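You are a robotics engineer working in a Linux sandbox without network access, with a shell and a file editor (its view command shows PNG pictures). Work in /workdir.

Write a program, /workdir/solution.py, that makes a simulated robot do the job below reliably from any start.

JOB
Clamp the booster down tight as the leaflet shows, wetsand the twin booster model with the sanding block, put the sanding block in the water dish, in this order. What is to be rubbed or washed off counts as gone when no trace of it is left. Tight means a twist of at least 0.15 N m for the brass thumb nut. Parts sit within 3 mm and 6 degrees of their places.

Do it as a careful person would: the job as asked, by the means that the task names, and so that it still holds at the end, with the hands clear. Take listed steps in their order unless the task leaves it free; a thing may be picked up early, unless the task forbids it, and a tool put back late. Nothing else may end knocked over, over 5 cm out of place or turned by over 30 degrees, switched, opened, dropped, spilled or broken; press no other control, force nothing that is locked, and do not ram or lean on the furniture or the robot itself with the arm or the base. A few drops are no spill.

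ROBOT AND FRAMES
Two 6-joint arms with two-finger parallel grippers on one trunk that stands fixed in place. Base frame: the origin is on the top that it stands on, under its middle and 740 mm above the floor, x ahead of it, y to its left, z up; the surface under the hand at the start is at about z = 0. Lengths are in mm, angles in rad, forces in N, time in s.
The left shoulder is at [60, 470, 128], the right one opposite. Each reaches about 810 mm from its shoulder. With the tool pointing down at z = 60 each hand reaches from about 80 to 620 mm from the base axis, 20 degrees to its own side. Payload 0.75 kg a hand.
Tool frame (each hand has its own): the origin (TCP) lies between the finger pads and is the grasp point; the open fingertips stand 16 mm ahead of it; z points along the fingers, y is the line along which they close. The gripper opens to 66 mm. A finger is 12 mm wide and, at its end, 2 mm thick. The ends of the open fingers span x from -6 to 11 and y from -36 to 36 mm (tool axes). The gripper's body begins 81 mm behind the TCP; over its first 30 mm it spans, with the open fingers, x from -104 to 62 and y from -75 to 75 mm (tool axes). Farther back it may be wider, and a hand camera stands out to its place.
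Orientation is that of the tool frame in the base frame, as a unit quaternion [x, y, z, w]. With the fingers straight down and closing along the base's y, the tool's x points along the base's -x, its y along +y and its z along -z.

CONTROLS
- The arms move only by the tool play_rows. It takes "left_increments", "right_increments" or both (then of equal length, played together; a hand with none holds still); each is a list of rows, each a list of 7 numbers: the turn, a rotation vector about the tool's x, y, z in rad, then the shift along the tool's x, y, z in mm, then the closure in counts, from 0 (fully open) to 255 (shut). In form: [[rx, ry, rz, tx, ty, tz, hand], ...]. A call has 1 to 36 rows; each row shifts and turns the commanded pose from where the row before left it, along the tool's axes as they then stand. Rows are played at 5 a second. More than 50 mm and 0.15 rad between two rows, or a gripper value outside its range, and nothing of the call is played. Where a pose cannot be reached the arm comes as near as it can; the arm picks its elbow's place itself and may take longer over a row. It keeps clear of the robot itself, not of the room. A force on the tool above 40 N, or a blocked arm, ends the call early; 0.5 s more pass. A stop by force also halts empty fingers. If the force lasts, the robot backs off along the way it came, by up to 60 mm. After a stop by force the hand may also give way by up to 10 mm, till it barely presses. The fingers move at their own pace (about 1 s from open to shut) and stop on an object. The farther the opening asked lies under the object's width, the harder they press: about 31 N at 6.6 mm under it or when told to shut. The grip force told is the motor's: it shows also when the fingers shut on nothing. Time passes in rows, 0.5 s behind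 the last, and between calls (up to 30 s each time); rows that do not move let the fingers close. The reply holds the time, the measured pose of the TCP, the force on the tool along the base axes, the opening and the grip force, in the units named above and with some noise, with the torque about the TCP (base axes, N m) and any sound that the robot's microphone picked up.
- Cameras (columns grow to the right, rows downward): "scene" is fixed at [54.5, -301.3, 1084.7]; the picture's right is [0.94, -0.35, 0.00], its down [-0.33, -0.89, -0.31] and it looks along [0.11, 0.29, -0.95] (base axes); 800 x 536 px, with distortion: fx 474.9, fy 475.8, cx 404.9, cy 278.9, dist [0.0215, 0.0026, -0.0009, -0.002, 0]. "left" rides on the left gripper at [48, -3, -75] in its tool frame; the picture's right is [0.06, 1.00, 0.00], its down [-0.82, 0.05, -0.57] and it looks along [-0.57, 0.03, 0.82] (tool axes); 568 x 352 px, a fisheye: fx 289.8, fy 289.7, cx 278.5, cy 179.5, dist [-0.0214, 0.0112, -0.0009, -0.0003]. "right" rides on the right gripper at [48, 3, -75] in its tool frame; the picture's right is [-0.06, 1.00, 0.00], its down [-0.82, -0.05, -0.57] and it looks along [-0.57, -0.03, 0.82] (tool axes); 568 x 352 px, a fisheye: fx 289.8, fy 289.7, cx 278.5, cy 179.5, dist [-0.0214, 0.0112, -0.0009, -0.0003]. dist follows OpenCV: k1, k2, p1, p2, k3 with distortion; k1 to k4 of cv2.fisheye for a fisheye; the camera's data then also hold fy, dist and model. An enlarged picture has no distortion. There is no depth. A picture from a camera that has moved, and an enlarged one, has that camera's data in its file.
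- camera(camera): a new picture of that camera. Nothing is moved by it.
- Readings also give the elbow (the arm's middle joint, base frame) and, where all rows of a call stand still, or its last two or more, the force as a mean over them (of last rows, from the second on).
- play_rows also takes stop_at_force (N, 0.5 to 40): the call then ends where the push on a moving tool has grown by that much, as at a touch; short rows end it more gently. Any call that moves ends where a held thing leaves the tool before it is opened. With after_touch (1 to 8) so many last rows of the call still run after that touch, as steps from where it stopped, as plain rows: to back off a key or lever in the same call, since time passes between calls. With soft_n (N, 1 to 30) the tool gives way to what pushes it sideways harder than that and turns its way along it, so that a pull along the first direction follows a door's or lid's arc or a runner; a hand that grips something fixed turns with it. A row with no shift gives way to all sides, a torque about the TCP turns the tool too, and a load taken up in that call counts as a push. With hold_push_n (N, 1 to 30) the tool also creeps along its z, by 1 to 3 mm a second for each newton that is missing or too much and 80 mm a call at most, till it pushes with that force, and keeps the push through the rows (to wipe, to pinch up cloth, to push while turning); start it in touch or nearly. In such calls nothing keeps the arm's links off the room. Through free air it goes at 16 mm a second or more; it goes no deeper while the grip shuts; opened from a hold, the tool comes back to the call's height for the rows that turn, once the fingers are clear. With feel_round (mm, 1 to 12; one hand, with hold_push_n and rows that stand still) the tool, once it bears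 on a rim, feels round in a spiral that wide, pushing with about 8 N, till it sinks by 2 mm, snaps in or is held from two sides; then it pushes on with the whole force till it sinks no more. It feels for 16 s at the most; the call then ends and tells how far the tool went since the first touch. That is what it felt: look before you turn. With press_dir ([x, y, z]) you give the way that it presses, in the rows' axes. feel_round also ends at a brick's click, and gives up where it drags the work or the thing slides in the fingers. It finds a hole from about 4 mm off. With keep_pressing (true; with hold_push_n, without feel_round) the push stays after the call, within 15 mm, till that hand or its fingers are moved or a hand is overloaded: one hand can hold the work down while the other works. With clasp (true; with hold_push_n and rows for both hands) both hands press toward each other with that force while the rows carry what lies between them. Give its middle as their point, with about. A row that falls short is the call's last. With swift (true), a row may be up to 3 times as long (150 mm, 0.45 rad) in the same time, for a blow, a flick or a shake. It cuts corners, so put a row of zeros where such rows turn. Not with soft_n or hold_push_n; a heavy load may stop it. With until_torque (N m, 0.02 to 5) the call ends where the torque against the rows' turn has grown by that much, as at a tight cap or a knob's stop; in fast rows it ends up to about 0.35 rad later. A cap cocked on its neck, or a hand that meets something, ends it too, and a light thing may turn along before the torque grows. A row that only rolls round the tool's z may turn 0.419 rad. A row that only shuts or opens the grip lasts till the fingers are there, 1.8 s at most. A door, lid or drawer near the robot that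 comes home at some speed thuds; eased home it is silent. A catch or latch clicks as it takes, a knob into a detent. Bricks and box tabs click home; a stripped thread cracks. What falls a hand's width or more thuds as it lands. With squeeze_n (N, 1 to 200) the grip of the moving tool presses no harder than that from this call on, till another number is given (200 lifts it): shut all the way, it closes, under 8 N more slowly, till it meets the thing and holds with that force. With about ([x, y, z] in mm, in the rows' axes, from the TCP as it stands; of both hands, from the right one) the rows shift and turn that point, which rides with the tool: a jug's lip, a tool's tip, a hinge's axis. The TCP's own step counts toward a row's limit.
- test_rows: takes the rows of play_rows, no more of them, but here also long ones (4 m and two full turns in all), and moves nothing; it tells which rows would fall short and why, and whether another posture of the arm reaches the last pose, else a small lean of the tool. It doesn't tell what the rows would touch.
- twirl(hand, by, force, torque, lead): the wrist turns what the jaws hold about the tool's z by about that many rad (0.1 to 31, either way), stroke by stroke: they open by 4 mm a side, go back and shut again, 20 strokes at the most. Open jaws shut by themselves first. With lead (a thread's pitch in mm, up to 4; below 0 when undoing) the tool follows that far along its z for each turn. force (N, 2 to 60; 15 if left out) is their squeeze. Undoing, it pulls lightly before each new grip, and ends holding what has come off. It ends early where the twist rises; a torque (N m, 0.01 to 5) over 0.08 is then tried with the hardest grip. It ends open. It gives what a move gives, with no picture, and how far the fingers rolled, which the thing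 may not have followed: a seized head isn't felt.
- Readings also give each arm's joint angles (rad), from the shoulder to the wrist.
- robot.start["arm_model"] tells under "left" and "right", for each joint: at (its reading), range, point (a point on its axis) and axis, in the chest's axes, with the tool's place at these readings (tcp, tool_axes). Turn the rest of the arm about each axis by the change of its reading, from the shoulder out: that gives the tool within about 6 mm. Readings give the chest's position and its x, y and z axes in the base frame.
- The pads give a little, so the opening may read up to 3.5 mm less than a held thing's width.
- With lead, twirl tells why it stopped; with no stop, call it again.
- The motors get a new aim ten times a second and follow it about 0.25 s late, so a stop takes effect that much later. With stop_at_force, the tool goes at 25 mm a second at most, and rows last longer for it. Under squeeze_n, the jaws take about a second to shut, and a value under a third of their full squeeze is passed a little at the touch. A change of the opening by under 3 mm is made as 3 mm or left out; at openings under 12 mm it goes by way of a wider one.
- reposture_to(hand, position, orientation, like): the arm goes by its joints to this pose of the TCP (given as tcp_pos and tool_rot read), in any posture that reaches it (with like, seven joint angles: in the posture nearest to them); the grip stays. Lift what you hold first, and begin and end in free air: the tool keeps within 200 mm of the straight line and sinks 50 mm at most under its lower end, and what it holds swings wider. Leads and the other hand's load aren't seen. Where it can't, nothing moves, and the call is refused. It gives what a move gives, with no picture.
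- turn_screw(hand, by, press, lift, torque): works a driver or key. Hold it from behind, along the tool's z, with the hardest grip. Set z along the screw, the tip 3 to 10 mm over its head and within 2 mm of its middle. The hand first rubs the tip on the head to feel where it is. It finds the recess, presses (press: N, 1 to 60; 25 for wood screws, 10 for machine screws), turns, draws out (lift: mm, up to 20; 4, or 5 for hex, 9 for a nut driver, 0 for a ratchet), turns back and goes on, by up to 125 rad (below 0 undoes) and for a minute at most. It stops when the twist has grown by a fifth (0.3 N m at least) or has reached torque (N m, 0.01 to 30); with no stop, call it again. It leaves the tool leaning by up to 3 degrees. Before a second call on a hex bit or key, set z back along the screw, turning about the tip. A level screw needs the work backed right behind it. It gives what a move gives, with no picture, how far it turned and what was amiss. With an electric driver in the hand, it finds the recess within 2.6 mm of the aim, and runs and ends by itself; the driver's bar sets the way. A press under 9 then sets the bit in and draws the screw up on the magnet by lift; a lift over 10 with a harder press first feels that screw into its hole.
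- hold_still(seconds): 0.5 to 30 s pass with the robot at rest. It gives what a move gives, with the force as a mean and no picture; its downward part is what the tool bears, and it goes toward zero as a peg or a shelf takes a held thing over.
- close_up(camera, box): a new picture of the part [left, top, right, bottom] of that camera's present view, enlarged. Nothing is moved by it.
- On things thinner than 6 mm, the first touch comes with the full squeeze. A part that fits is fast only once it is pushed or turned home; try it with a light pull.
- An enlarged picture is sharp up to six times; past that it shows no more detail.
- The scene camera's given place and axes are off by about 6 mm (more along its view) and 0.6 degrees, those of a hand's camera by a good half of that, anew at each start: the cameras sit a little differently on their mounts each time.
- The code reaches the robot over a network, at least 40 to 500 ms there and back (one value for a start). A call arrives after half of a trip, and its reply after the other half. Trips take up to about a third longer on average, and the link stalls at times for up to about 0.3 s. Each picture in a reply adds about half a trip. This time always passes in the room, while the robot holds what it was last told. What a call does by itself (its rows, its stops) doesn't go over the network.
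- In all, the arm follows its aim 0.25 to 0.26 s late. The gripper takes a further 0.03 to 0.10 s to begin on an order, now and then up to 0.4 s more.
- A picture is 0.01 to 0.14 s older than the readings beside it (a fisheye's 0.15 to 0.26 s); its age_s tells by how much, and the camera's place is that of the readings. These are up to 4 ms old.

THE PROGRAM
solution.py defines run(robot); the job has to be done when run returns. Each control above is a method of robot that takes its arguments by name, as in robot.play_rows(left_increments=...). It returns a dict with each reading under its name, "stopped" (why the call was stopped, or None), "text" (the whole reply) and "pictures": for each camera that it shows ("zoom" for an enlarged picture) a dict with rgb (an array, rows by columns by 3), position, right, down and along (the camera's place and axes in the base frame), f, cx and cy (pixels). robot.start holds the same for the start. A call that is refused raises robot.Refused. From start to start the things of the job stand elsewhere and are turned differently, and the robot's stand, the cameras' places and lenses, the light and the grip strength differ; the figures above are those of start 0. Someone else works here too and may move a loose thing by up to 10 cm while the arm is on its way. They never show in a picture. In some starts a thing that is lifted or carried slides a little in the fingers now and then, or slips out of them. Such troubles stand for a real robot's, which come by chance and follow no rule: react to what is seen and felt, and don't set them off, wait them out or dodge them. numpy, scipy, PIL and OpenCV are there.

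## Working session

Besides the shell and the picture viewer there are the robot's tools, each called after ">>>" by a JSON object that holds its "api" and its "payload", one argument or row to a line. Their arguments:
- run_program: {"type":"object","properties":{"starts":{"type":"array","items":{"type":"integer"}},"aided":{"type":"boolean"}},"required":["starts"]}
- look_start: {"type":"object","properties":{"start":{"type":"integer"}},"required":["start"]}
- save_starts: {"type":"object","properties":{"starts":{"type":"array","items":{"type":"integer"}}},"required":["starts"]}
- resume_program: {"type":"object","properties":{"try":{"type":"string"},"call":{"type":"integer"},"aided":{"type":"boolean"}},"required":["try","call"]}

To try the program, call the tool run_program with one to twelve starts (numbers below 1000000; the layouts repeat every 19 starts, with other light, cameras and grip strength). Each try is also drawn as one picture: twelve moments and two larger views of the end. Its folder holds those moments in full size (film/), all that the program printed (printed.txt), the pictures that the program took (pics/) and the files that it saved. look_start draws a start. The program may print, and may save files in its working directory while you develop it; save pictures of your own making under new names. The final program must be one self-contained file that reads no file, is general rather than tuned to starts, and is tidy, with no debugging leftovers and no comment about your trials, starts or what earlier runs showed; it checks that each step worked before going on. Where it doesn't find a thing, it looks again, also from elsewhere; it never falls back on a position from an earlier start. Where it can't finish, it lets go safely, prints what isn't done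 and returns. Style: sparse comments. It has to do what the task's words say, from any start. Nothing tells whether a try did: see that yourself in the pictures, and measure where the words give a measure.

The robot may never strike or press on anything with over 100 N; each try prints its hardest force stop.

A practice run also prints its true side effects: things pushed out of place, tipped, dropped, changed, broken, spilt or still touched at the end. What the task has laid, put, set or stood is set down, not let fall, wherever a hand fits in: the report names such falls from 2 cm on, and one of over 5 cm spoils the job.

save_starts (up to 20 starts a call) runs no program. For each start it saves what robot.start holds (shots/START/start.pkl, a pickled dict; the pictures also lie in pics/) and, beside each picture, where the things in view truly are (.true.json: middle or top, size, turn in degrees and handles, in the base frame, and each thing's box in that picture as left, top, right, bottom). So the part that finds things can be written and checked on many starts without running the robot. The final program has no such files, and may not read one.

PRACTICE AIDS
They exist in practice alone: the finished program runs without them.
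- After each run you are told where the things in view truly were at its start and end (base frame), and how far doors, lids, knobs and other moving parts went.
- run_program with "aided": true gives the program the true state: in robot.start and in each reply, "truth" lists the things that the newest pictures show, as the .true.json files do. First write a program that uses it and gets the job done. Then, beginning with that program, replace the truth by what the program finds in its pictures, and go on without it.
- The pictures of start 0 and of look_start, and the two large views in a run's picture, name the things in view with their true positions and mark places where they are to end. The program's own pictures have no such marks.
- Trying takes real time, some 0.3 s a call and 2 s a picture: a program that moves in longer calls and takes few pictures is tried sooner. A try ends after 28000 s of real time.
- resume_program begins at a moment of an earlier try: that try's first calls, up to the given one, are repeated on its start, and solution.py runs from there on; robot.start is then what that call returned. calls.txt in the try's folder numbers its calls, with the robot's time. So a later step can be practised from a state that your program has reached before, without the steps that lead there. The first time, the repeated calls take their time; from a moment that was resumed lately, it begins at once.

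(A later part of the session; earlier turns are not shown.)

```bash
cd /workdir && cat src/d_search.py src/e_kin.py src/f_hand.py
```

```text
def edge_maps(view, gains, zoom):
    """How clear an edge of each of eight directions lies at or next to each pixel of the resized picture."""
    small = cv2.resize(view.rgb, None, fx=zoom, fy=zoom, interpolation=cv2.INTER_AREA if zoom < 1 else cv2.INTER_LINEAR)
    tone = tones(cv2.GaussianBlur(small.astype(np.float32), (0, 0), 0.7)) * gains
    gx, gy = (cv2.Sobel(tone, cv2.CV_32F, *d, ksize=3, scale=0.25) for d in ((1, 0), (0, 1)))
    xx, xy, yy = (gx * gx).sum(2), (gx * gy).sum(2), (gy * gy).sum(2)
    angles = np.arange(8, dtype=np.float32) * np.pi / 8
    steps = [np.sqrt(np.abs(c * c * xx + 2 * c * s * xy + s * s * yy)) for c, s in zip(np.cos(angles), np.sin(angles))]
    maps = []
    for k in range(8):
        strength = np.maximum(steps[k] - steps[k - 4] - 0.012, 0) ** 2
        maps.append(cv2.GaussianBlur(strength / (strength + 0.07 ** 2), (0, 0), 0.6))
    return np.pad(maps, ((0, 0), (1, 1), (1, 1)))


def edge_ways(across):
    return np.round(np.arctan2(across[:, 1], across[:, 0]) * 8 / np.pi).astype(int) % 8


def sweep(view, shape, starts, mm, keep=4):
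    """The best matches among level shifts of the poses in starts, by up to mm."""
    step = max(1.3, mm / 24)
    zoom = min(1.5 / (step * view.scale(starts[0][:3, 3])), 1.0)
    maps = view.maps(shape.gains, zoom)
    line = np.arange(-(mm // step), mm // step + 1) * step
    shifts = np.stack(np.meshgrid(line, line, 0.0), -1).reshape(-1, 3)
    found = []
    for T in starts:
        P, tangent, weight = edge_points(view, shape, T, 150)
        if len(P) < 12:
            continue
        way = edge_ways(edge_frames(view, T, P, tangent)[2])
        uv = np.round((view.pixels(apply(T, P) + shifts[:, None]) + 0.5) * zoom + 0.5).astype(int)
        uv = np.clip(uv, 0, np.array(maps.shape[:0:-1]) - 1)
        score = (maps[way, uv[..., 1], uv[..., 0]] @ weight / weight.sum()).reshape(len(line), -1)
        peaks = np.flatnonzero(score == ndimage.maximum_filter(score, 5))
        found += [(score.flat[i], moved(T, shifts[i])) for i in peaks[np.argsort(-score.flat[peaks])[:keep]]]
    return [T for _, T in sorted(found, key=lambda item: -item[0])[:keep]]


def turned(T, degrees, step=3.0):
    """T turned about the vertical in steps, by up to so many degrees either way."""
    count = int(np.ceil(degrees / step))
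    return [nudged(T, np.r_[0, 0, 0, 0, 0, k * step * DEG]) for k in sorted(range(-count, count + 1), key=abs)]


def best_fit(view, shape, starts, prior, anchor=None, shakes=4):
    """The best edge fit from the starts, and from poses scattered round the leader."""
    px = view.scale(starts[0][:3, 3])
    reaches = [int(np.clip(mm * px, least, 22)) for mm, least in ((4, 6), (2, 4), (1, 3), (0.6, 3))]
    fits = [(fit_edges(view, shape, T, prior, reaches, anchor), T) for T in starts]
    best, start = max(fits, key=lambda item: item[0].score)
    noise = np.random.default_rng(0)
    spread = np.minimum(np.sqrt(np.diag(np.linalg.inv(prior))), [1.5, 1.5, 2.5, 0.06, 0.06, 0.03])
    for _ in range(shakes):
        fit = fit_edges(view, shape, nudged(best.T, noise.normal(0, spread)), prior, reaches[1:],
                        start if anchor is None else anchor)
        best = max(best, fit, key=lambda item: item.score)
    return best


def overhead(views, low, high, px=1.5):
    """Pictures taken from one place, joined as if the camera had looked straight down on that part of the top."""
    eye = views[0].T[:3, 3]
    xs, ys = np.arange(low[0], high[0], 1 / px), np.arange(high[1], low[1], -1 / px)
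    ground = np.stack([*np.meshgrid(xs, ys), np.zeros((len(ys), len(xs)))], -1)
    rgb, depth = np.zeros(ground.shape, np.uint8), np.zeros(ground.shape[:2])
    for view in views:
        uv = cv2.resize(view.pixels(ground[::4, ::4] + np.array([1.5, -1.5, 0]) / px), None, fx=4, fy=4)[:len(ys), :len(xs)]
        margin = np.minimum(uv, view.size - 1 - uv).min(-1)
        rgb[margin > depth] = sample(view.rgb, uv)[margin > depth]
        depth = np.maximum(depth, margin)
    rgb[depth == 0] = rgb[depth > 0].mean(0)
    return View(dict(rgb=rgb, position=eye, right=EX, down=-EY, along=-EZ, f=px * eye[2],
                     cx=(eye[0] - low[0]) * px, cy=(high[1] - eye[1]) * px))


def scan(view, shape, starts, step, bonus, keep):
    """The best matches anywhere in an overhead view, among level shifts of the poses in starts."""
    zoom = view.T[2, 3] / (view.f[0] * step)
    maps, border = view.maps(shape.gains, zoom)[:, 1:-1, 1:-1], int(norm(shape.hi - shape.lo) / step) + 20
    rows, columns = maps.shape[1:]
    maps = np.pad(maps, ((0, 0), (border, border), (border, border)))
    cell = int(view.T[2, 3] * (0.1 + 0.03 * step) / step)
    score, choice = np.zeros((rows, columns), np.float32), np.zeros((rows, columns), int)

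    def place(row, column):
        return view.under((np.array([column, row]) + 0.5) / zoom - 0.5, 0.0)

    for r, c in itertools.product(range(0, rows, cell), range(0, columns, cell)):
        best, chosen = score[r:r + cell, c:c + cell], choice[r:r + cell, c:c + cell]
        h, w = best.shape
        windows = np.lib.stride_tricks.sliding_window_view(maps, (h, w), (1, 2))
        for i, start in enumerate(starts):
            T = moved(start, place(r + h // 2, c + w // 2))
            P, tangent, weight = edge_points(view, shape, T, 100, cut=False)
            uv, _, across = edge_frames(view, T, P, tangent)
            u, v = np.round((uv + 0.5) * zoom - 0.5).astype(int).T + border - [[w // 2], [h // 2]]
            ways = (tangent[:, :2].T ** 2 * weight).astype(np.float32)
            here = np.sqrt(np.tensordot(ways / ways.sum(1, keepdims=True), windows[edge_ways(across), v, u], 1).prod(0))
            chosen[here > best], best[here > best] = i, here[here > best]
    score += cv2.resize(bonus, (columns, rows))
    peaks = np.argwhere(score == ndimage.maximum_filter(score, int(min(shape.hi - shape.lo) / step) * 2 + 1))
    return [moved(starts[choice[r, c]], place(r, c)) for r, c in sorted(peaks, key=lambda p: -score[p[0], p[1]])[:keep]]

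# ---------------------------------------------------------------- arm geometry

JOINTS = [0, 1, 3, 4, 5, 6]
DOWN = np.diag([-1.0, 1.0, -1.0])


def screw(axis, point, angle):
    K = np.array([[0, -axis[2], axis[1]], [axis[2], 0, -axis[0]], [-axis[1], axis[0], 0]])
    R = np.eye(3) + np.sin(angle) * K + (1 - np.cos(angle)) * K @ K
    return pose(point - R @ point, R)


def angle_about(axis, a, b):
    a, b = a - axis * (axis @ a), b - axis * (axis @ b)
    return np.arctan2(axis @ np.cross(a, b), a @ b)


class Chain:
    """Six joints: a turntable, two parallel hinges and a ball wrist."""

    def __init__(self, model, chest):
        self.range = np.array(model["range"], float)[JOINTS]
        self.axes = unit(np.array(model["axis"], float)[JOINTS]) @ chest[:3, :3].T
        self.points = apply(chest, np.array(model["point"], float)[JOINTS])
        u, _, vt = np.linalg.svd(np.array(model["tool_axes"], float).T)
        self.tool = chest @ pose(model["tcp"], u @ vt)
        links = self.links(-np.array(model["at"], float)[JOINTS])
        self.axes = np.array([T[:3, :3] @ a for T, a in zip(links, self.axes)])
        self.points = np.array([apply(T, p) for T, p in zip(links, self.points)])
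        self.tool = links[-1] @ self.tool
        self.shoulder, self.wrist = self.points[1], apply(inv(self.tool), self.points[4])
        self.upper, self.fore = self.points[2] - self.points[1], self.points[4] - self.points[2]
        self.span = norm(self.upper) + norm(self.fore)

    def links(self, q):
        return list(itertools.accumulate(map(screw, self.axes, self.points, q), np.matmul))

    def forward(self, q):
        return self.links(q)[-1] @ self.tool

    def jacobian(self, q):
        links = self.links(q)
        tip = (links[-1] @ self.tool)[:3, 3]
        axes = np.array([T[:3, :3] @ a for T, a in zip(links, self.axes)])
        points = np.array([apply(T, p) for T, p in zip(links, self.points)])
        return np.vstack([np.cross(axes, tip - points).T, axes.T])

    def slack(self, T):
        """How much farther the wrist could be stretched out, in mm."""
        return self.span - norm(apply(T, self.wrist) - self.shoulder)

    def refine(self, q, T):
        """The joint angles next to q that give the pose T."""
        weights = np.array([1, 1, 1, 200, 200, 200])
        for _ in range(2):
            J = self.jacobian(q) * weights[:, None]
            q = q + np.linalg.solve(J.T @ J + 10 * np.eye(6), J.T @ (offset(T, self.forward(q)) * weights))
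        return q

    def inverse(self, T):
        """Joint angles with the elbow up and the wrist bent down, for a pose within reach."""
        a, w = self.axes, apply(T, self.wrist) - self.shoulder
        q = np.zeros(6)
        q[0] = angle_about(a[0], EX, w)
        w = screw(a[0], np.zeros(3), -q[0])[:3, :3] @ w
        bend = (w @ w - self.upper @ self.upper - self.fore @ self.fore) / (2 * norm(self.upper) * norm(self.fore))
        q[2] = np.arccos(np.clip(bend, -1, 1)) * np.sign(a[2][1]) - angle_about(a[2], self.upper, self.fore)
        q[1] = angle_about(a[1], self.upper + screw(a[2], np.zeros(3), q[2])[:3, :3] @ self.fore, w)
        R = self.links(q[:3])[-1][:3, :3].T @ T[:3, :3] @ self.tool[:3, :3].T
        spin = R @ a[5]
        q[4] = np.arccos(np.clip(spin @ a[5], -1, 1))
        q[3] = angle_about(a[3], screw(a[4], np.zeros(3), q[4])[:3, :3] @ a[5], spin)
        rest = (screw(a[3], np.zeros(3), q[3]) @ screw(a[4], np.zeros(3), q[4]))[:3, :3].T @ R
        q[5] = angle_about(a[5], a[4], rest @ a[4])
        return q



# ---------------------------------------------------------------- one arm with its gripper and camera

MOUNTS = {"left": pose((48, -2.93, -74.7), rot(np.array([-28.07, -26.4, 83.62]) * DEG)),
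          "right": pose((48, 2.93, -74.7), rot(np.array([-26.84, -28.52, 90.24]) * DEG))}
FINGERS = shift(3.2)
FULL_OPENING = 66.0
FRICTION = np.array([3, 11, 7, 2.5, 4, 4]) * 1e-3
RUN_UP = np.array([14, 22, 16, -16, -20, 16]) * 1e-3
BODY = Shape().box(-104, 62, -75, 75, -190, -81).box(28, 78, -25, 25, -100, -58).done()


class Mishap(Exception):
    """A step did not go as planned."""


@functools.lru_cache
def hand_points(gap):
    """Points on the fingers and the body, in the tool frame."""
    depth = np.array([0, 4, 9, 15, 22, 30, 42, 56, 75, 97])[:, None, None] / 97
    fingers = [c[:4] + (c[4:] - c[:4]) * depth for c in finger_shape(gap).corners]
    underside = np.stack(np.meshgrid(np.linspace(-104, 62, 7), np.linspace(-75, 75, 7), -81.0), -1)
    return np.vstack([apply(FINGERS, np.reshape(fingers, (-1, 3))), underside.reshape(-1, 3), BODY.points])


class Hand:
    """Poses are true ones: the joints' zero errors and the camera's mount are corrected here."""

    def __init__(self, robot, side):
        self.robot, self.side = robot, side
        self.sign = 1 if side == "left" else -1
        self.chain = Chain(robot.start["arm_model"][side], shift(z=robot.start["chest position"][2]))
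        self.lens = View(robot.start["pictures"][side])
        self.mount, self.error = MOUNTS[side], np.zeros(6)
        self.sag, self.way = np.array([0, 4, 0, 0, 2, 0]) * 1e-3, np.zeros(6)
        self.closure = 0
        self.load, self.hold = None, None
        self.note(robot.start)
        self.aim, self.aim_known = self.read, False

    def note(self, reply):
        position, quaternion, angles, self.gap, self.force = (
            reply[f"{self.side}_{key}"] for key in ("tcp_pos", "tool_rot", "joint angles", "finger_gap", "force"))
        self.read = pose(position, Rotation.from_quat(quaternion).as_matrix())
        self.q = self.chain.refine(np.array(angles)[JOINTS], self.read)
        self.reply = reply

    @property
    def T(self):
        return self.chain.forward(self.q + self.error)

    def joints(self, T, slack=3.0, margin=0.02):
        """The joint readings that put the tool at T, or None."""
        if self.chain.slack(T) < slack:
            return None
        q = self.chain.inverse(T) - self.error
        low, high = self.chain.range.T
        return q if (q > low + margin).all() and (q < high - margin).all() and q[4] > 0.1 + margin else None

    def lifted(self, T, height):
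        """T raised, and drawn in toward the shoulder as far as the reach asks for."""
        T = moved(T, height * EZ)
        arm = apply(T, self.chain.wrist) - self.chain.shoulder
        most = np.sqrt(max((self.chain.span - 6) ** 2 - arm[2] ** 2, 0))
        return moved(T, -unit(arm * [1, 1, 0]) * max(norm(arm[:2]) - most, 0))

    def rows_to(self, T):
        """Rows are rounded as the robot rounds them, so that the commanded pose stays known."""
        step = offset(T, self.aim)
        rows = []
        for point in between(self.aim, T, int(max(norm(step[:3]) / 48, norm(step[3:]) / 0.145)) + 1):
            change = inv(self.aim) @ point
            spin, way = rotvec(change).round(3), change[:3, 3].round(1)
            self.aim = self.aim @ pose(way, rot(spin))
            rows.append([*spin.tolist(), *way.tolist(), self.closure])
        return rows

    def command(self, q):
        return self.chain.forward(q - self.sag + FRICTION * self.way)

    def assume_rest(self):
        """After the robot has changed the commanded pose by itself."""
        self.aim, self.aim_known = self.command(self.q), False

    def send(self, rows, **options):
        """Plays the rows. False where they ended early."""
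        for i in range(0, len(rows), 36):
            self.note(self.robot.play_rows(**{f"{self.side}_increments": rows[i:i + 36]}, **options))
            dbg_call(self, options)  #dbg
            early = bool(self.reply["stopped"]) or "short" in self.reply["text"]
            if early or "hold_push_n" in options:
                self.assume_rest()
            if early:
                return False
        return True

    def follow(self, path, free=True, **options):
        """Goes through the joint readings in path, leading each joint by its friction."""
        rows, anchor = [], self.q - 0.003 * self.way
        for q in path:
            anchor = np.clip(anchor, q - 0.003, q + 0.003)
            self.way = (q - anchor) / 0.003
            rows += self.rows_to(self.command(q))
        sliding = ((path[-1] - np.array([self.q] + path)) * self.way).max(0) > 0.012
        done = self.send(rows + self.rows_to(self.aim), **options)
        if done and free:
            self.sag = np.clip(self.sag + 0.7 * (self.q - path[-1]) * sliding, -0.05, 0.05)
        return done

    def path_to(self, goal, step):
        way = offset(goal, self.T)
        count = int(max(norm(way[:3]) / step, norm(way[3:]) / 0.08)) + 1
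        path = [self.joints(T, 1, 0) for T in between(self.T, goal, count)]
        if any(q is None for q in path) or np.abs(np.diff([self.q] + path, axis=0)).max() > 0.6:
            raise Mishap(f"the {self.side} arm cannot go straight there")
        return path

    def go_on(self, goal, step, **options):
        """Goes on in the same direction as before, so with the same lag. False where it was stopped."""
        lag = self.chain.refine(self.q, self.aim) - self.q
        rows = [row for q in self.path_to(goal, step) for row in self.rows_to(self.chain.forward(q + lag))]
        return self.send(rows + self.rows_to(self.aim), **options)

    def stroke(self, strokes):
        """Plays short straight strokes, each given by its poses and a lead. Gives the mean force at their end."""
        rows = []
        for poses, lead in strokes:
            path = [self.joints(T, 1, 0) for T in poses]
            if any(q is None for q in path):
                raise Mishap(f"the {self.side} arm does not reach there")
            self.way = np.clip(self.way + (path[-1] - path[0]) / 0.003, -1, 1)
            aims = [moved(self.command(q), lead) for q in path]
            rows += [row for T in between(self.aim, aims[0], 2) + aims[1:] for row in self.rows_to(T)]
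        if not self.send(rows + self.rows_to(self.aim) * 3):
            raise Mishap(f"the {self.side} arm was stopped on its way")
        return np.array(self.reply.get(f"{self.side}_mean force", self.force))

    def pressing(self, force, way):
        """The options of a call that pushes along the way with that force."""
        ahead = self.chain.forward(self.path_to(moved(self.T, 20 * way), 20)[-1])
        way = self.aim[:3, :3].T @ unit(ahead[:3, 3] - self.chain.forward(self.q)[:3, 3])
        return dict(hold_push_n=force, press_dir=way.tolist())

    def press(self, force, depth, way=-EZ, **options):
        """Creeps along the way, by about that depth, till the tool pushes with that force."""
        return self.send(self.rows_to(self.aim) * min(int(6 + depth / 2.5), 36), **self.pressing(force, way), **options)

    def move(self, goal, step=15.0, free=True):
        if not self.follow(self.path_to(goal, step), free):
            raise Mishap(f"the {self.side} arm was stopped on its way")

    def settle(self, goal, mm=0.6, tries=5):
        """Comes down to the goal from the same side till it is hit: friction spoils small corrections."""
        end = self.joints(goal)
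        if end is None:
            raise Mishap(f"the {self.side} arm does not reach there")
        for _ in range(tries):
            if not self.follow([end - RUN_UP * share for share in (1, 1, 0.6, 0.3, 0.1, 0)]):
                raise Mishap(f"the {self.side} arm was stopped on its way")
            if norm(offset(self.T, goal)[:3] * [1, 1, 0.5]) < mm:
                break
        dbg('settle', _, offset(self.T, goal) * [1, 1, 1, 57, 57, 57])  #dbg

    def resync(self):
        """Makes the commanded pose known again after the robot has changed it by itself."""
        if not self.aim_known:
            self.note(self.robot.reposture_to(
                hand=self.side, position=self.aim[:3, 3].tolist(), like=list(self.reply[f"{self.side}_joint angles"]),
                orientation=Rotation.from_matrix(self.aim[:3, :3]).as_quat().tolist()))
            self.aim_known = True

    def open(self, width):
        self.closure = int(np.clip(255 * (1 - width / FULL_OPENING), 0, 255))
        self.send(self.rows_to(self.aim))

    def shut(self, squeeze=200):
        self.closure = 255
        self.send(self.rows_to(self.aim), squeeze_n=squeeze)
        self.send(self.rows_to(self.aim) * 2)

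    def twirl(self, angle, **options):
        """Turns a nut with a pitch of 1 mm. Tells how far, and why it stopped."""
        self.note(self.robot.twirl(hand=self.side, by=angle, lead=float(np.sign(angle)), force=18, **options))
        self.closure = 255 if self.gap < self.grasp.width + 2 else int(255 * (1 - min(self.gap / FULL_OPENING, 1)))
        self.assume_rest()
        dbg('twirl', self.T[:3, 3], self.gap, self.reply.get('fingers rolled'), self.reply.get('strokes'), self.reply['stopped'])  #dbg
        return abs(self.reply.get("fingers rolled", 0.0)), self.reply["stopped"] or ""

    def look(self, points):
        """An enlarged picture of the part of the camera's view that holds the points."""
        self.lens.T = self.T @ self.mount
        uv = np.clip(self.lens.pixels(points), (50, 0), self.lens.size - (50, 0))
        middle, half = (uv.min(0) + uv.max(0)) / 2, np.maximum(np.ptp(uv, axis=0) / 2 + 6, 120)
        box = np.clip([middle - half, middle + half], 0, self.lens.size).ravel()
        view = View(self.robot.close_up(camera=self.side, box=[int(v) for v in box])["pictures"]["zoom"])
        view.q = self.chain.refine(self.q, view.T @ inv(MOUNTS[self.side]))
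        view.tool = self.chain.forward(view.q + self.error)
        view.T = view.tool @ self.mount
        view.blockers = [(finger_shape(round(self.gap)), view.tool @ FINGERS, 1.0)]
        dbg_view(view, self.gap)  #dbg
        return view
```

```bash
cd /workdir && cat src/g_world.py src/h_cell.py
```

```text
# ---------------------------------------------------------------- what stands where

COUNTS = {"plate": 1, "booster": 1, "dish": 1, "saddle": 3, "block": 1, "nut": 2, "bar": 2}


class Thing:
    """doubt: how far off its place may be, in mm. seat: its pose on the plate, once fitted. rest: a measured pose."""

    def __init__(self, kind, T, doubt=12.0):
        self.kind, self.shape, self.T, self.doubt = kind, SHAPES[kind], T, doubt
        self.seat, self.rest = None, None

    @property
    def centre(self):
        return apply(self.T, self.shape.centre)

    def outline(self, grow=0.0):
        grow = np.array([grow, grow, 0])
        return apply(self.T, list(itertools.product(*zip(self.shape.lo - grow, self.shape.hi + grow))))

    def beside(self, P):
        """How far the points lie outside its footprint, negative inside."""
        out = np.abs(apply(inv(self.T), P) - self.shape.centre)[..., :2] - (self.shape.hi - self.shape.centre)[:2]
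        return norm(np.maximum(out, 0)) + np.minimum(out.max(-1), 0)


ROBOT = Shape().lathe([(55, 0, 0), (55, 30, 0)]).lathe([(28, 0, 0), (28, 900, 0)])
for side in (-1, 1):
    ROBOT.lathe([(105, 0, 0), (105, 14, 0)], shift(60, side * 470)).lathe([(65, 0, 0), (65, 150, 0)], shift(60, side * 470))
ROBOT.done()


class World:
    def __init__(self):
        self.things, self.board = [], None

    def all(self, kind):
        return [thing for thing in self.things if thing.kind == kind]

    @property
    def plate(self):
        return self.all("plate")[0]

    @property
    def complete(self):
        return len(self.things) == sum(COUNTS.values())

    def put(self, thing, T, doubt):
        thing.T, thing.doubt = T, doubt
        for other in self.things:
            if thing.kind == "plate" and other.seat is not None:
                other.T, other.doubt = T @ other.seat, doubt

    def ground(self, P):
        height = np.where(self.board.beside(P) < 0, BOARD_TOP, 0.0)
        for plate in self.all("plate"):
            height = np.where(plate.beside(P) < 0, BOARD_TOP + PLATE_TOP, height)
        for dish in self.all("dish"):
            height = np.where(norm((P - dish.centre)[..., :2]) < 45, dish.T[2, 3] + DISH_FLOOR, height)
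        return height

    def before_leaflet(self, P):
        """Distance from the leaflet, which leans away behind the board."""
        return (self.board.outline()[:, 0].max() + 8 + 0.7 * P[:, 2] - P[:, 0]) * 0.82

    def clearance(self, T, gap, skip=()):
        """The least distance between a hand at T and everything else, up to 20 mm."""
        points, fingers = apply(T, hand_points(round(gap))), finger_shape(round(gap))
        least = min(20.0, ROBOT.distance(points).min(), self.before_leaflet(points).min(), 630 - np.abs(points[:, 1]).max())
        for thing in self.things:
            near = points[thing.beside(points) < 20]
            if len(near) and thing not in skip:
                corners = apply(inv(T) @ thing.T, thing.shape.points)
                least = min(least, thing.shape.distance(apply(inv(thing.T), near)).min(), BODY.distance(corners).min(),
                            fingers.distance(apply(inv(FINGERS), corners)).min())
        return least

    def ceiling(self, P):
        """The height from which points may travel freely."""
        if not self.complete:
            return np.full(len(P), 125.0)
        over_plate = np.clip(150 - 0.7 * self.plate.beside(P), 68, 120)
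        return np.maximum(over_plate, P[:, 2] + (15 - self.before_leaflet(P)) / 0.57)

    def room_for(self, thing, T):
        """Whether the thing would stand level and free at T."""
        lo, hi = thing.shape.lo, thing.shape.hi
        grid = np.meshgrid(*(np.linspace(a, b, int((b - a) / 14) + 2) for a, b in zip(lo[:2], hi[:2])), 0.0)
        P = apply(T, np.stack(grid, -1).reshape(-1, 3))
        edge = self.board.beside(P)
        if edge.max() > -8 and edge.min() < 12 or min(ROBOT.distance(P).min(), self.before_leaflet(P).min()) < 15:
            return False
        return all(other.beside(P).min() > 12 + other.doubt for other in self.things if other is not thing)


# ---------------------------------------------------------------- grasps

class Grasp:
    """A tool pose in a thing's frame, with the fingertips at `tips`, leaning by pitch between the pads."""

    def __init__(self, tips, across, width, pitch=0.0, cost=0.0, down=-EZ, play=8.0):
        self.width, self.opening, self.pitch = width, width + 2 * play, pitch
        self.cost = cost + abs(pitch) / 12
        level = pose(tips, np.column_stack([np.cross(across, down), across, down]))
        self.T = level @ shift(z=-5) @ turn(EY, pitch * DEG) @ shift(z=-11) @ inv(FINGERS)


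def grasps_for(kind):
    pitches, signs = (0, 10, -10, 20, -20, 32, -32), (1, -1)
    if kind in ("saddle", "bar"):
        tips = 5.0 if kind == "saddle" else 14.5
        spots = [(0, tips, 0), (14, min(tips, 9), 3), (-14, min(tips, 9), 3), (28, 5, 5), (-28, 5, 5)]
        return [Grasp((0, y, z), s * EX, 14, pitch, cost) for y, z, cost in spots for s in signs for pitch in pitches]
    if kind == "nut":
        ways = [rot(EZ * a * DEG) @ EY for a in range(0, 360, 30)]
        return [Grasp(3.2 * np.cross(EZ, way) + 5 * EZ, way, 26, pitch) for way in ways for pitch in pitches]
    if kind == "booster":
        return [Grasp((x, y, 6), s * EY, 30, pitch, abs(x) / 15, play=4.5) for x in (-19, 19, -35, 35)
                for y in (-TUBE_Y, TUBE_Y) for s in signs for pitch in pitches]
    return [Grasp((0, 0, 9), s * EY, 28, pitch) for s in signs for pitch in pitches]


GRASPS = {kind: grasps_for(kind) for kind in ("saddle", "bar", "nut", "booster", "block")}



# ---------------------------------------------------------------- finding things

TINTS = {"saddle": ((-0.5, -0.5), 0.3), "bar": ((0.35, 0.33), 0.33), "nut": ((0.37, 0.82), 0.25), "block": ((0.28, 0.7), 0.25)}


def rests_of(kind):
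    """The ways in which a thing can lie, upright first, with its middle above the origin."""
    shape = SHAPES[kind]
    rolls = (0, 90, -90, 180)[:3 if kind == "block" else 4 if kind in TINTS else 1]
    poses = [turn(EX if kind == "block" else EY, roll * DEG) @ pose(-shape.centre) for roll in rolls]
    return [moved(T, -apply(T, shape.points)[:, 2].min() * EZ) for T in poses]


RESTS = {kind: rests_of(kind) for kind in SHAPES}


def level(thing):
    """The level frame under a thing, from which RESTS give its poses."""
    axis = thing.T[:3, 1] if thing.kind in ("saddle", "bar", "nut") else np.cross(EZ, thing.T[:3, 0])
    lowest = apply(thing.T, thing.shape.points)[:, 2].min()
    return pose((*thing.centre[:2], lowest), rot(EZ * np.arctan2(-axis[0], axis[1])))


def lying(thing):
    """The level pose that is most like the thing's own."""
    return min((level(thing) @ rest for rest in RESTS[thing.kind]), key=lambda T: norm(T[:3, 2] - thing.T[:3, 2]))


def leanings(thing, board):
    """Poses of a thing that lies across the board's edge."""
    edge = board.beside(thing.outline())
    if edge.min() > 8 or edge.max() < -8 or thing.kind == "plate":
        return []
    out = unit(np.array([board.beside(thing.centre + e) - board.beside(thing.centre - e) for e in np.eye(3)]))
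    most = min(np.arctan(2 * BOARD_TOP / np.ptp(thing.outline() @ out)), 22 * DEG)
    return [pose(thing.centre, rot(np.cross(EZ, out) * most * k) @ lying(thing)[:3, :3]) @ pose(-thing.shape.centre) for k in (0.55, 1)]


def locate(view, thing, board=None):
    """The best fit of the thing near where it is thought to be. Given the board, also in other ways of lying."""
    doubt = thing.doubt + 2
    prior = belief((10, 10, min(doubt, 6)), (5, 5, 6)) if thing.rest is None else belief((10, 10, 1.5), (0.25, 0.25, 6))

    def match(T):
        round_about = thing.kind in ("nut", "dish") and abs(T[2, 2]) > 0.7
        degrees = 0 if round_about else 90 if thing.kind == "nut" and T is not thing.T else min(doubt / 2, 9)
        starts = sweep(view, thing.shape, turned(T, degrees, 4 if thing.kind in TINTS else 2), doubt)
        return best_fit(view, thing.shape, starts, prior, thing.rest) if starts else Fit(T)

    best = match(thing.T)
    if board and best.score < 0.78:
        others = [level(thing) @ rest for rest in RESTS[thing.kind]]
        fits = [match(T) for T in others if T[:3, 2] @ thing.T[:3, 2] < 0.7] + [match(T) for T in leanings(thing, board)]
        best = max([best] + fits, key=lambda fit: fit.score + 0.1 * (fit.T[2, 2] > 0.7) + 0.02 * (fit is best))
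    return best


def grounded(view, thing, T, height):
    """T slid along the line of sight till the thing's lowest point is at that height."""
    ray = T[:3, 3] - view.T[:3, 3]
    return moved(T, ray * (height - apply(T, thing.shape.points)[:, 2].min()) / ray[2])


def tint_map(view, kind, grey):
    if kind not in TINTS:
        return np.zeros(view.rgb.shape[:2], np.float32)
    tint, spread = TINTS[kind]
    like = np.exp(-0.5 * (norm(tones(view.smooth)[..., 1:] - grey - tint) / spread) ** 2)
    return cv2.GaussianBlur(like.astype(np.float32), (0, 0), 6 * view.f[0] / view.T[2, 3])


def find_board(view):
    starts = turned(turn(EZ, np.pi / 2), 10, 1)
    board = Thing("board", scan(view, SHAPES["board"], starts, 6.0, tint_map(view, "board", 0), 1)[0], 8.0)
    fit = best_fit(view, board.shape, [board.T], belief(10, (0.5, 0.5, 3)))
    board.T = pose(grounded(view, board, pose(fit.T[:3, 3]), 0)[:3, 3], rot(EZ * heading(fit.T)))
    return board if fit.score > 0.35 else None


def find_all(view, world, kind, count, least=0.5):
    """Up to so many things of the kind that the world does not hold yet, the clearest first."""
    grid = np.stack(np.meshgrid(np.linspace(-380, 380, 40), np.linspace(-140, 140, 15), BOARD_TOP), -1).reshape(1, -1, 3)
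    uv = view.pixels(apply(world.board.T, grid))
    grey = np.median(np.vstack([tones(sample(view.smooth, uv))[view.inside(uv)], np.zeros(3)]), axis=0)[1:]
    tint = tint_map(view, kind, grey)
    degrees, step = {"plate": (2, 4.0), "booster": (2.5, 4.0), "nut": (360, 2.0), "dish": (360, 3.0)}.get(kind, (4, 1.7))
    starts = [shift(z=6) @ turn(EZ, a * DEG) for a in np.arange(0, 360 if kind == "booster" else 180, degrees)]
    others = [other for other in world.things if not (other.kind in ("plate", "dish") and kind in TINTS)]

    def free(P):
        return np.min([world.before_leaflet(P), ROBOT.distance(P)] + [other.beside(P) for other in others], axis=0) > 2

    pixels = np.stack(np.mgrid[:tint.shape[0]:6, :tint.shape[1]:6][::-1], -1)
    bonus = (0.1 if kind == "bar" else 0.4) * tint[::6, ::6] + free(view.under(pixels.reshape(-1, 2), 15.0)).reshape(pixels.shape[:2])
    found = []
    for T in scan(view, SHAPES[kind], starts, step, bonus, count + (4 if kind in TINTS else 2)):
        thing = Thing(kind, T, 6.0)
        thing.T[2, 3] = world.ground(thing.outline()).mean()
        fit = locate(view, thing, world.board)
        thing.T, thing.doubt = grounded(view, thing, fit.T, max(world.ground(thing.outline(-3)).mean() - 1, 0)), 12.0
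        colour = sample(tint, view.pixels(np.vstack([thing.centre, thing.outline(-4)]))[None]).mean() if kind in TINTS else 0.5
        dbg('  candidate', kind, fmt(fit.T), round(fit.score, 2), round(fit.worst, 2), round(fit.sight, 2), round(float(colour), 2))  #dbg
        if fit.score > least and fit.worst > 0.6 * least and fit.sight > 0.3 and colour > 0.15 and free(thing.centre[None]):
            found.append((fit.score + fit.worst + 0.3 * colour, thing))
    things = []
    for _, thing in sorted(found, key=lambda item: -item[0]):
        if all(other.beside(thing.centre) > 3 for other in things):
            things.append(thing)
    return things[:count]


# ---------------------------------------------------------------- moving about and looking

class Cell:
    """Both hands in the world that they know."""

    def __init__(self, robot):
        self.robot, self.world = robot, World()
        self.hands = [Hand(robot, "left"), Hand(robot, "right")]
        self.scene_shift = np.zeros(3)

    def raised(self, hand, q):
        """The joint readings next to q that keep the hand and its load over all things and off the camera pole."""
        T = hand.chain.forward(q + hand.error)
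        points = hand_points(round(hand.gap))
        if hand.load:
            points = np.vstack([points, apply(hand.hold, hand.load.shape.points)])
        points = apply(T, points)
        lift = max((self.world.ceiling(points) - points[:, 2]).max(), 0)
        pushes = np.arange(0, 150, 5)[:, None] * unit(T[:3, 3] * [1, 1, 0])
        push = next((push for push in pushes if norm((points + push)[:, :2]).min() > 45), pushes[-1])
        if not lift and not push.any():
            return q
        higher = hand.joints(hand.lifted(moved(T, push), lift), 1, 0)
        if higher is None or np.abs(higher - q).max() > 1.0:
            return q + np.array([0, -1, 0, 0, 0, 0]) * lift / norm(T[:2, 3] - hand.chain.shoulder[:2])
        return higher

    def travel(self, hand, goal):
        """Up, across and down to the goal."""
        end = hand.joints(goal)
        if end is None:
            raise Mishap(f"the {hand.side} arm does not reach there")
        way = offset(goal, hand.T)
        if norm(way[:3]) < 30 and np.abs(end - hand.q).max() < 0.4:
            return hand.move(goal)
        hand.move(hand.chain.forward(self.raised(hand, hand.q) + hand.error), 25)
        hand.resync()
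        if max(abs(hand.q[0]), abs(end[0])) > 110 * DEG:
            self.swing(hand, hand.joints(self.folded(hand, 65)))
        self.swing(hand, self.raised(hand, end))
        hand.move(goal, 20)

    def swing(self, hand, top):
        for count in range(1, 120):
            ends = [hand.chain.forward(q) for q in np.linspace(hand.q, top, count + 1)[[0, 1, -2, -1]]]
            steps = np.array([offset(*ends[:2]), offset(*ends[2:])])
            if norm(steps[:, :3]).max() < 28 and norm(steps[:, 3:]).max() < 0.12:
                break
        if not hand.follow([self.raised(hand, q) for q in np.linspace(hand.q, top, count + 1)[1:]]):
            raise Mishap(f"the {hand.side} arm was stopped on its way")

    def folded(self, hand, degrees):
        """The arm folded in, and swung inward by so many degrees."""
        R = rot(-hand.sign * degrees * DEG * EZ)
        return pose(hand.chain.shoulder + R @ (220, 0, 70), R @ DOWN)

    def park(self, hand, degrees):
        if norm(offset(self.folded(hand, degrees), hand.T)[:3]) > 30:
            self.travel(hand, self.folded(hand, degrees))

    def use(self, hand):
        """Gets the other hand out of this one's way."""
        for other in self.hands:
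            if other is not hand and other.T[0, 3] > -50:
                self.park(other, 0)
        return hand

    def scene(self):
        """The whole top from above, joined from enlarged parts of the scene camera's view."""
        whole = View(self.robot.start["pictures"]["scene"])
        grid = np.stack(np.meshgrid(np.arange(20, 561, 20), np.arange(-540, 461, 20), 10.0), -1).reshape(-1, 3)
        uv = whole.pixels(grid)
        uv, tile = uv[whole.inside(uv)], whole.size * whole.scale(grid.mean(0)) / 1.7
        corner = (uv.min(0) + uv.max(0) - np.ceil(np.ptp(uv, axis=0) / tile) * tile) / 2
        views = []
        for cell in np.unique((uv - corner) // tile, axis=0):
            box = np.clip([corner + cell * tile - 4, corner + (cell + 1) * tile + 4], 0, whole.size)
            views.append(View(self.robot.close_up(camera="scene", box=box.astype(int).ravel().tolist())["pictures"]["zoom"]))
            views[-1].T = moved(views[-1].T, self.scene_shift)
        return overhead(views, (0, -590), (600, 510))

    def overviews(self):
        """The scene camera's view, then the hands' views of one patch after another."""
        for degrees in (135, 0):
            for hand in self.hands:
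                self.park(hand, degrees)
            yield self.scene()
        if self.world.board:
            for y, x in itertools.product((350, 120, -120, -380), (150, 380)):
                hand, point = self.use(self.hands[y < 0]), np.array([x, y, 0.0])
                self.travel(hand, self.viewpoints(hand, point, 1)[0])
                view = hand.look(point + list(itertools.product((-190, 190), (-190, 190), (0,))))
                yield overhead([view], point - 200, point + 200)

    def survey(self):
        """Finds all loose things anew."""
        world = self.world
        known = world.all("plate")
        for number, view in enumerate(self.overviews()):
            if number == 0:
                world.things = [thing for thing in world.things if thing.seat is not None]
                if known:
                    self.find_plate_again(view, known[0])
            world.board = world.board or find_board(view)
            for kind, count in COUNTS.items():
                if world.board and len(world.all(kind)) < count:
                    world.things += find_all(view, world, kind, count - len(world.all(kind)))
            dbg('survey', number, [(t.kind, t.centre.round().tolist(), round(float(t.T[2, 2]), 2)) for t in world.things])  #dbg
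            if world.complete:
                return
        raise Mishap("not all things are found")

    def find_plate_again(self, view, plate):
        """Keeps the plate's exact pose unless it has been moved."""
        seated, self.world.things = self.world.things, []
        view.blockers = [(thing.shape, thing.T, 1.0) for thing in seated]
        fit, view.blockers = locate(view, plate), []
        if fit.score < 0.5:
            fit = next((Fit(thing.T) for thing in find_all(view, self.world, "plate", 1, 0.3)), Fit(plate.T))
        self.world.things = [plate] + seated
        T = grounded(view, plate, fit.T, BOARD_TOP)
        change = wrap(heading(T) - heading(plate.T), np.pi)
        if norm((T - plate.T)[:2, 3]) > 5 or abs(change) > 2 * DEG:
            plate.rest = pose((*T[:2, 3], BOARD_TOP), rot(EZ * (heading(plate.T) + change)))
            self.world.put(plate, plate.rest, 9.0)

    def blockers(self, view, thing):
        near = [other for other in self.world.things if other is not thing and other.kind != "plate"
                and other.doubt < 6 and norm(other.centre - thing.centre) < 200]
        return view.blockers[:1] + [(other.shape, other.T, 1.0) for other in near]

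    def find(self, view, thing):
        view.blockers = self.blockers(view, thing)
        fit = locate(view, thing, self.world.board if thing.seat is None and thing.kind != "plate" else None)
        dbg_fit(view, thing, fit)  #dbg
        return fit

    def observe(self, hand, thing, view=None):
        view = view or hand.look(thing.outline(thing.doubt))
        fit, before = self.find(view, thing), thing.T
        if fit.score < 0.42 or fit.sight < 0.07:
            raise Mishap(f"the {thing.kind} is not where it was seen")
        self.world.put(thing, fit.T, 3.0)
        ground = self.world.ground(thing.outline(3))
        if thing.kind not in ("plate", "dish") and np.ptp(ground) == 0 and slope(lying(thing)[:3, :3] @ thing.T[2, :3]) < 5 * DEG:
            height = np.clip(level(thing)[2, 3], ground[0], ground[0] + 1.5)
            thing.T = grounded(view, thing, pose(thing.centre, lying(thing)[:3, :3]) @ pose(-thing.shape.centre), height)
        return offset(thing.T, before)

    def check_hold(self, hand, view=None):
        """Finds how the load sits between the fingers."""
        thing = hand.load
        thing.T = hand.T @ hand.hold
        if abs(hand.gap - hand.grasp.width) > 4.5:
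            raise Mishap(f"the {thing.kind} is not in the fingers")
        view = view or hand.look(thing.outline(4))
        view.blockers = view.blockers[:1]
        axes, guess = view.tool[:3, :3], view.tool @ hand.hold
        prior = belief((4, 0.6, 4), (4 if thing.kind == "booster" else 0.7, 6, 0.7), axes)
        starts = [nudged(guess, np.r_[axes @ (x, 0, z), 0, 0, 0]) for x, z in ((0, 0), (3, 0), (-3, 0), (0, 3), (0, -3))]
        fit = best_fit(view, thing.shape, starts, prior, view.tool @ inv(hand.grasp.T))
        dbg_fit(view, thing, fit, 'hold', offset(inv(view.tool) @ fit.T, inv(hand.grasp.T)) * [1, 1, 1, 57, 57, 57])  #dbg
        if fit.score < 0.4:
            raise Mishap(f"the {thing.kind} sits askew in the fingers")
        hand.hold, thing.T = inv(view.tool) @ fit.T, fit.T

    def viewpoints(self, hand, point, count):
        """Poses from which the hand's camera sees the point, as unlike each other as can be."""
        found = []
        for bearing, back, height, aside in itertools.product(range(0, 360, 30), range(30, 400, 70), (145, 210), (-20, 20)):
            R = rot(EZ * bearing * DEG)
            T = pose(point * [1, 1, 0] + R @ (-back, 0, height), R @ rot(EZ * aside * DEG) @ DOWN)
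            q = hand.joints(T, 20, 0.2)
            if q is not None and self.world.clearance(T, FULL_OPENING) >= 20:
                found.append((back + height, np.r_[T[:3, 3], 70 * q[5]], T))
        nearest = min(item[0] for item in found)
        found = sorted((item for item in found if item[0] <= nearest + 150), key=lambda item: item[0])
        chosen = found[:1]
        while len(chosen) < count:
            chosen.append(max(found, key=lambda item: min(norm(item[1] - other[1]) for other in chosen)))
        return [item[2] for item in chosen[:1] + sorted(chosen[1:], key=lambda item: item[1][3])]

    def calibrate(self, hand, sightings):
        """Looks at the plate and the fingertips from several sides, and finds the arm's and the camera's errors."""
        plate, tips = self.world.plate, []
        for goal in self.viewpoints(hand, plate.centre, 5):
            self.travel(hand, goal)
            plate.doubt = 14.0 if tips else 34.0
            ends = apply(hand.T @ FINGERS, [(-8, -42, 20), (12, 42, -5)])
            view = hand.look(np.vstack([plate.outline(plate.doubt / 2), ends]))
            fit = self.find(view, plate)
            if fit.score < 0.5 or fit.sight < 0.3:
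                continue
            sightings.append((hand, view.q, inv(view.T) @ fit.T, fit.info))
            view.T, view.blockers = MOUNTS[hand.side], []
            starts = [shift(x, 0, z) for x in (-1, 3, 7) for z in (-3, 0, 3)]
            tips.append(best_fit(view, finger_shape(round(hand.gap), 30), starts, belief(4, 0.05)).T[:3, 3])
            hand.tips = np.median(tips, axis=0)
            self.adjust(sightings)
        dbg('tips', np.array(tips).round(1).tolist())  #dbg
        if len(tips) < 3:
            raise Mishap(f"the {hand.side} camera does not find the plate")

    def get_bearings(self):
        """Calibrates both arms on the plate, and by that the scene camera."""
        world, sightings = self.world, []
        seen, world.plate.rest = world.plate.centre, None
        for hand in self.hands[::-1]:
            self.calibrate(self.use(hand), sightings)
        world.plate.rest, change = world.plate.T, (world.plate.centre - seen) * [1, 1, 0]
        self.scene_shift = self.scene_shift + change
        for thing in world.things + [world.board]:
            if thing is not world.plate:
                thing.T = moved(thing.T, change)

    def adjust(self, sightings):
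        """The joint errors, camera turns and plate pose that agree best with all sightings."""
        hands = [hand for hand in self.hands if any(hand is item[0] for item in sightings)]
        plate = self.world.plate
        level = pose((*plate.T[:2, 3], BOARD_TOP), rot(EZ * heading(plate.T)))
        spread = np.r_[15, 15, 1, np.array([0.5, 0.5, 3] + [0.7, 0.5, 0.5, 2, 2, 4, 0.4, 0.4, 0.4] * len(hands)) * DEG]
        noise = np.linalg.inv(belief(0.5, 0.2))
        weights = [np.linalg.cholesky(np.linalg.inv(np.linalg.inv(item[3]) + noise)).T for item in sightings]

        def misses(x):
            for hand, own in zip(hands, (x * spread)[6:].reshape(-1, 9)):
                hand.error = own[:6]
                hand.mount = FINGERS @ pose(R=rot(own[6:])) @ pose(-hand.tips) @ MOUNTS[hand.side]
            plate.T = nudged(level, (x * spread)[:6])
            return np.concatenate([x] + [W @ offset(hand.chain.forward(q + hand.error) @ hand.mount @ seen, plate.T)
                                         for (hand, q, seen, _), W in zip(sightings, weights)])

        left = misses(least_squares(misses, np.zeros(len(spread)), loss="soft_l1", f_scale=2, max_nfev=15).x)
        plate.doubt = 3.0
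        dbg('adjust', hands[-1].error / DEG, 'plate', fmt(plate.T), 'rms', left[len(spread):].std().round(2))  #dbg
```

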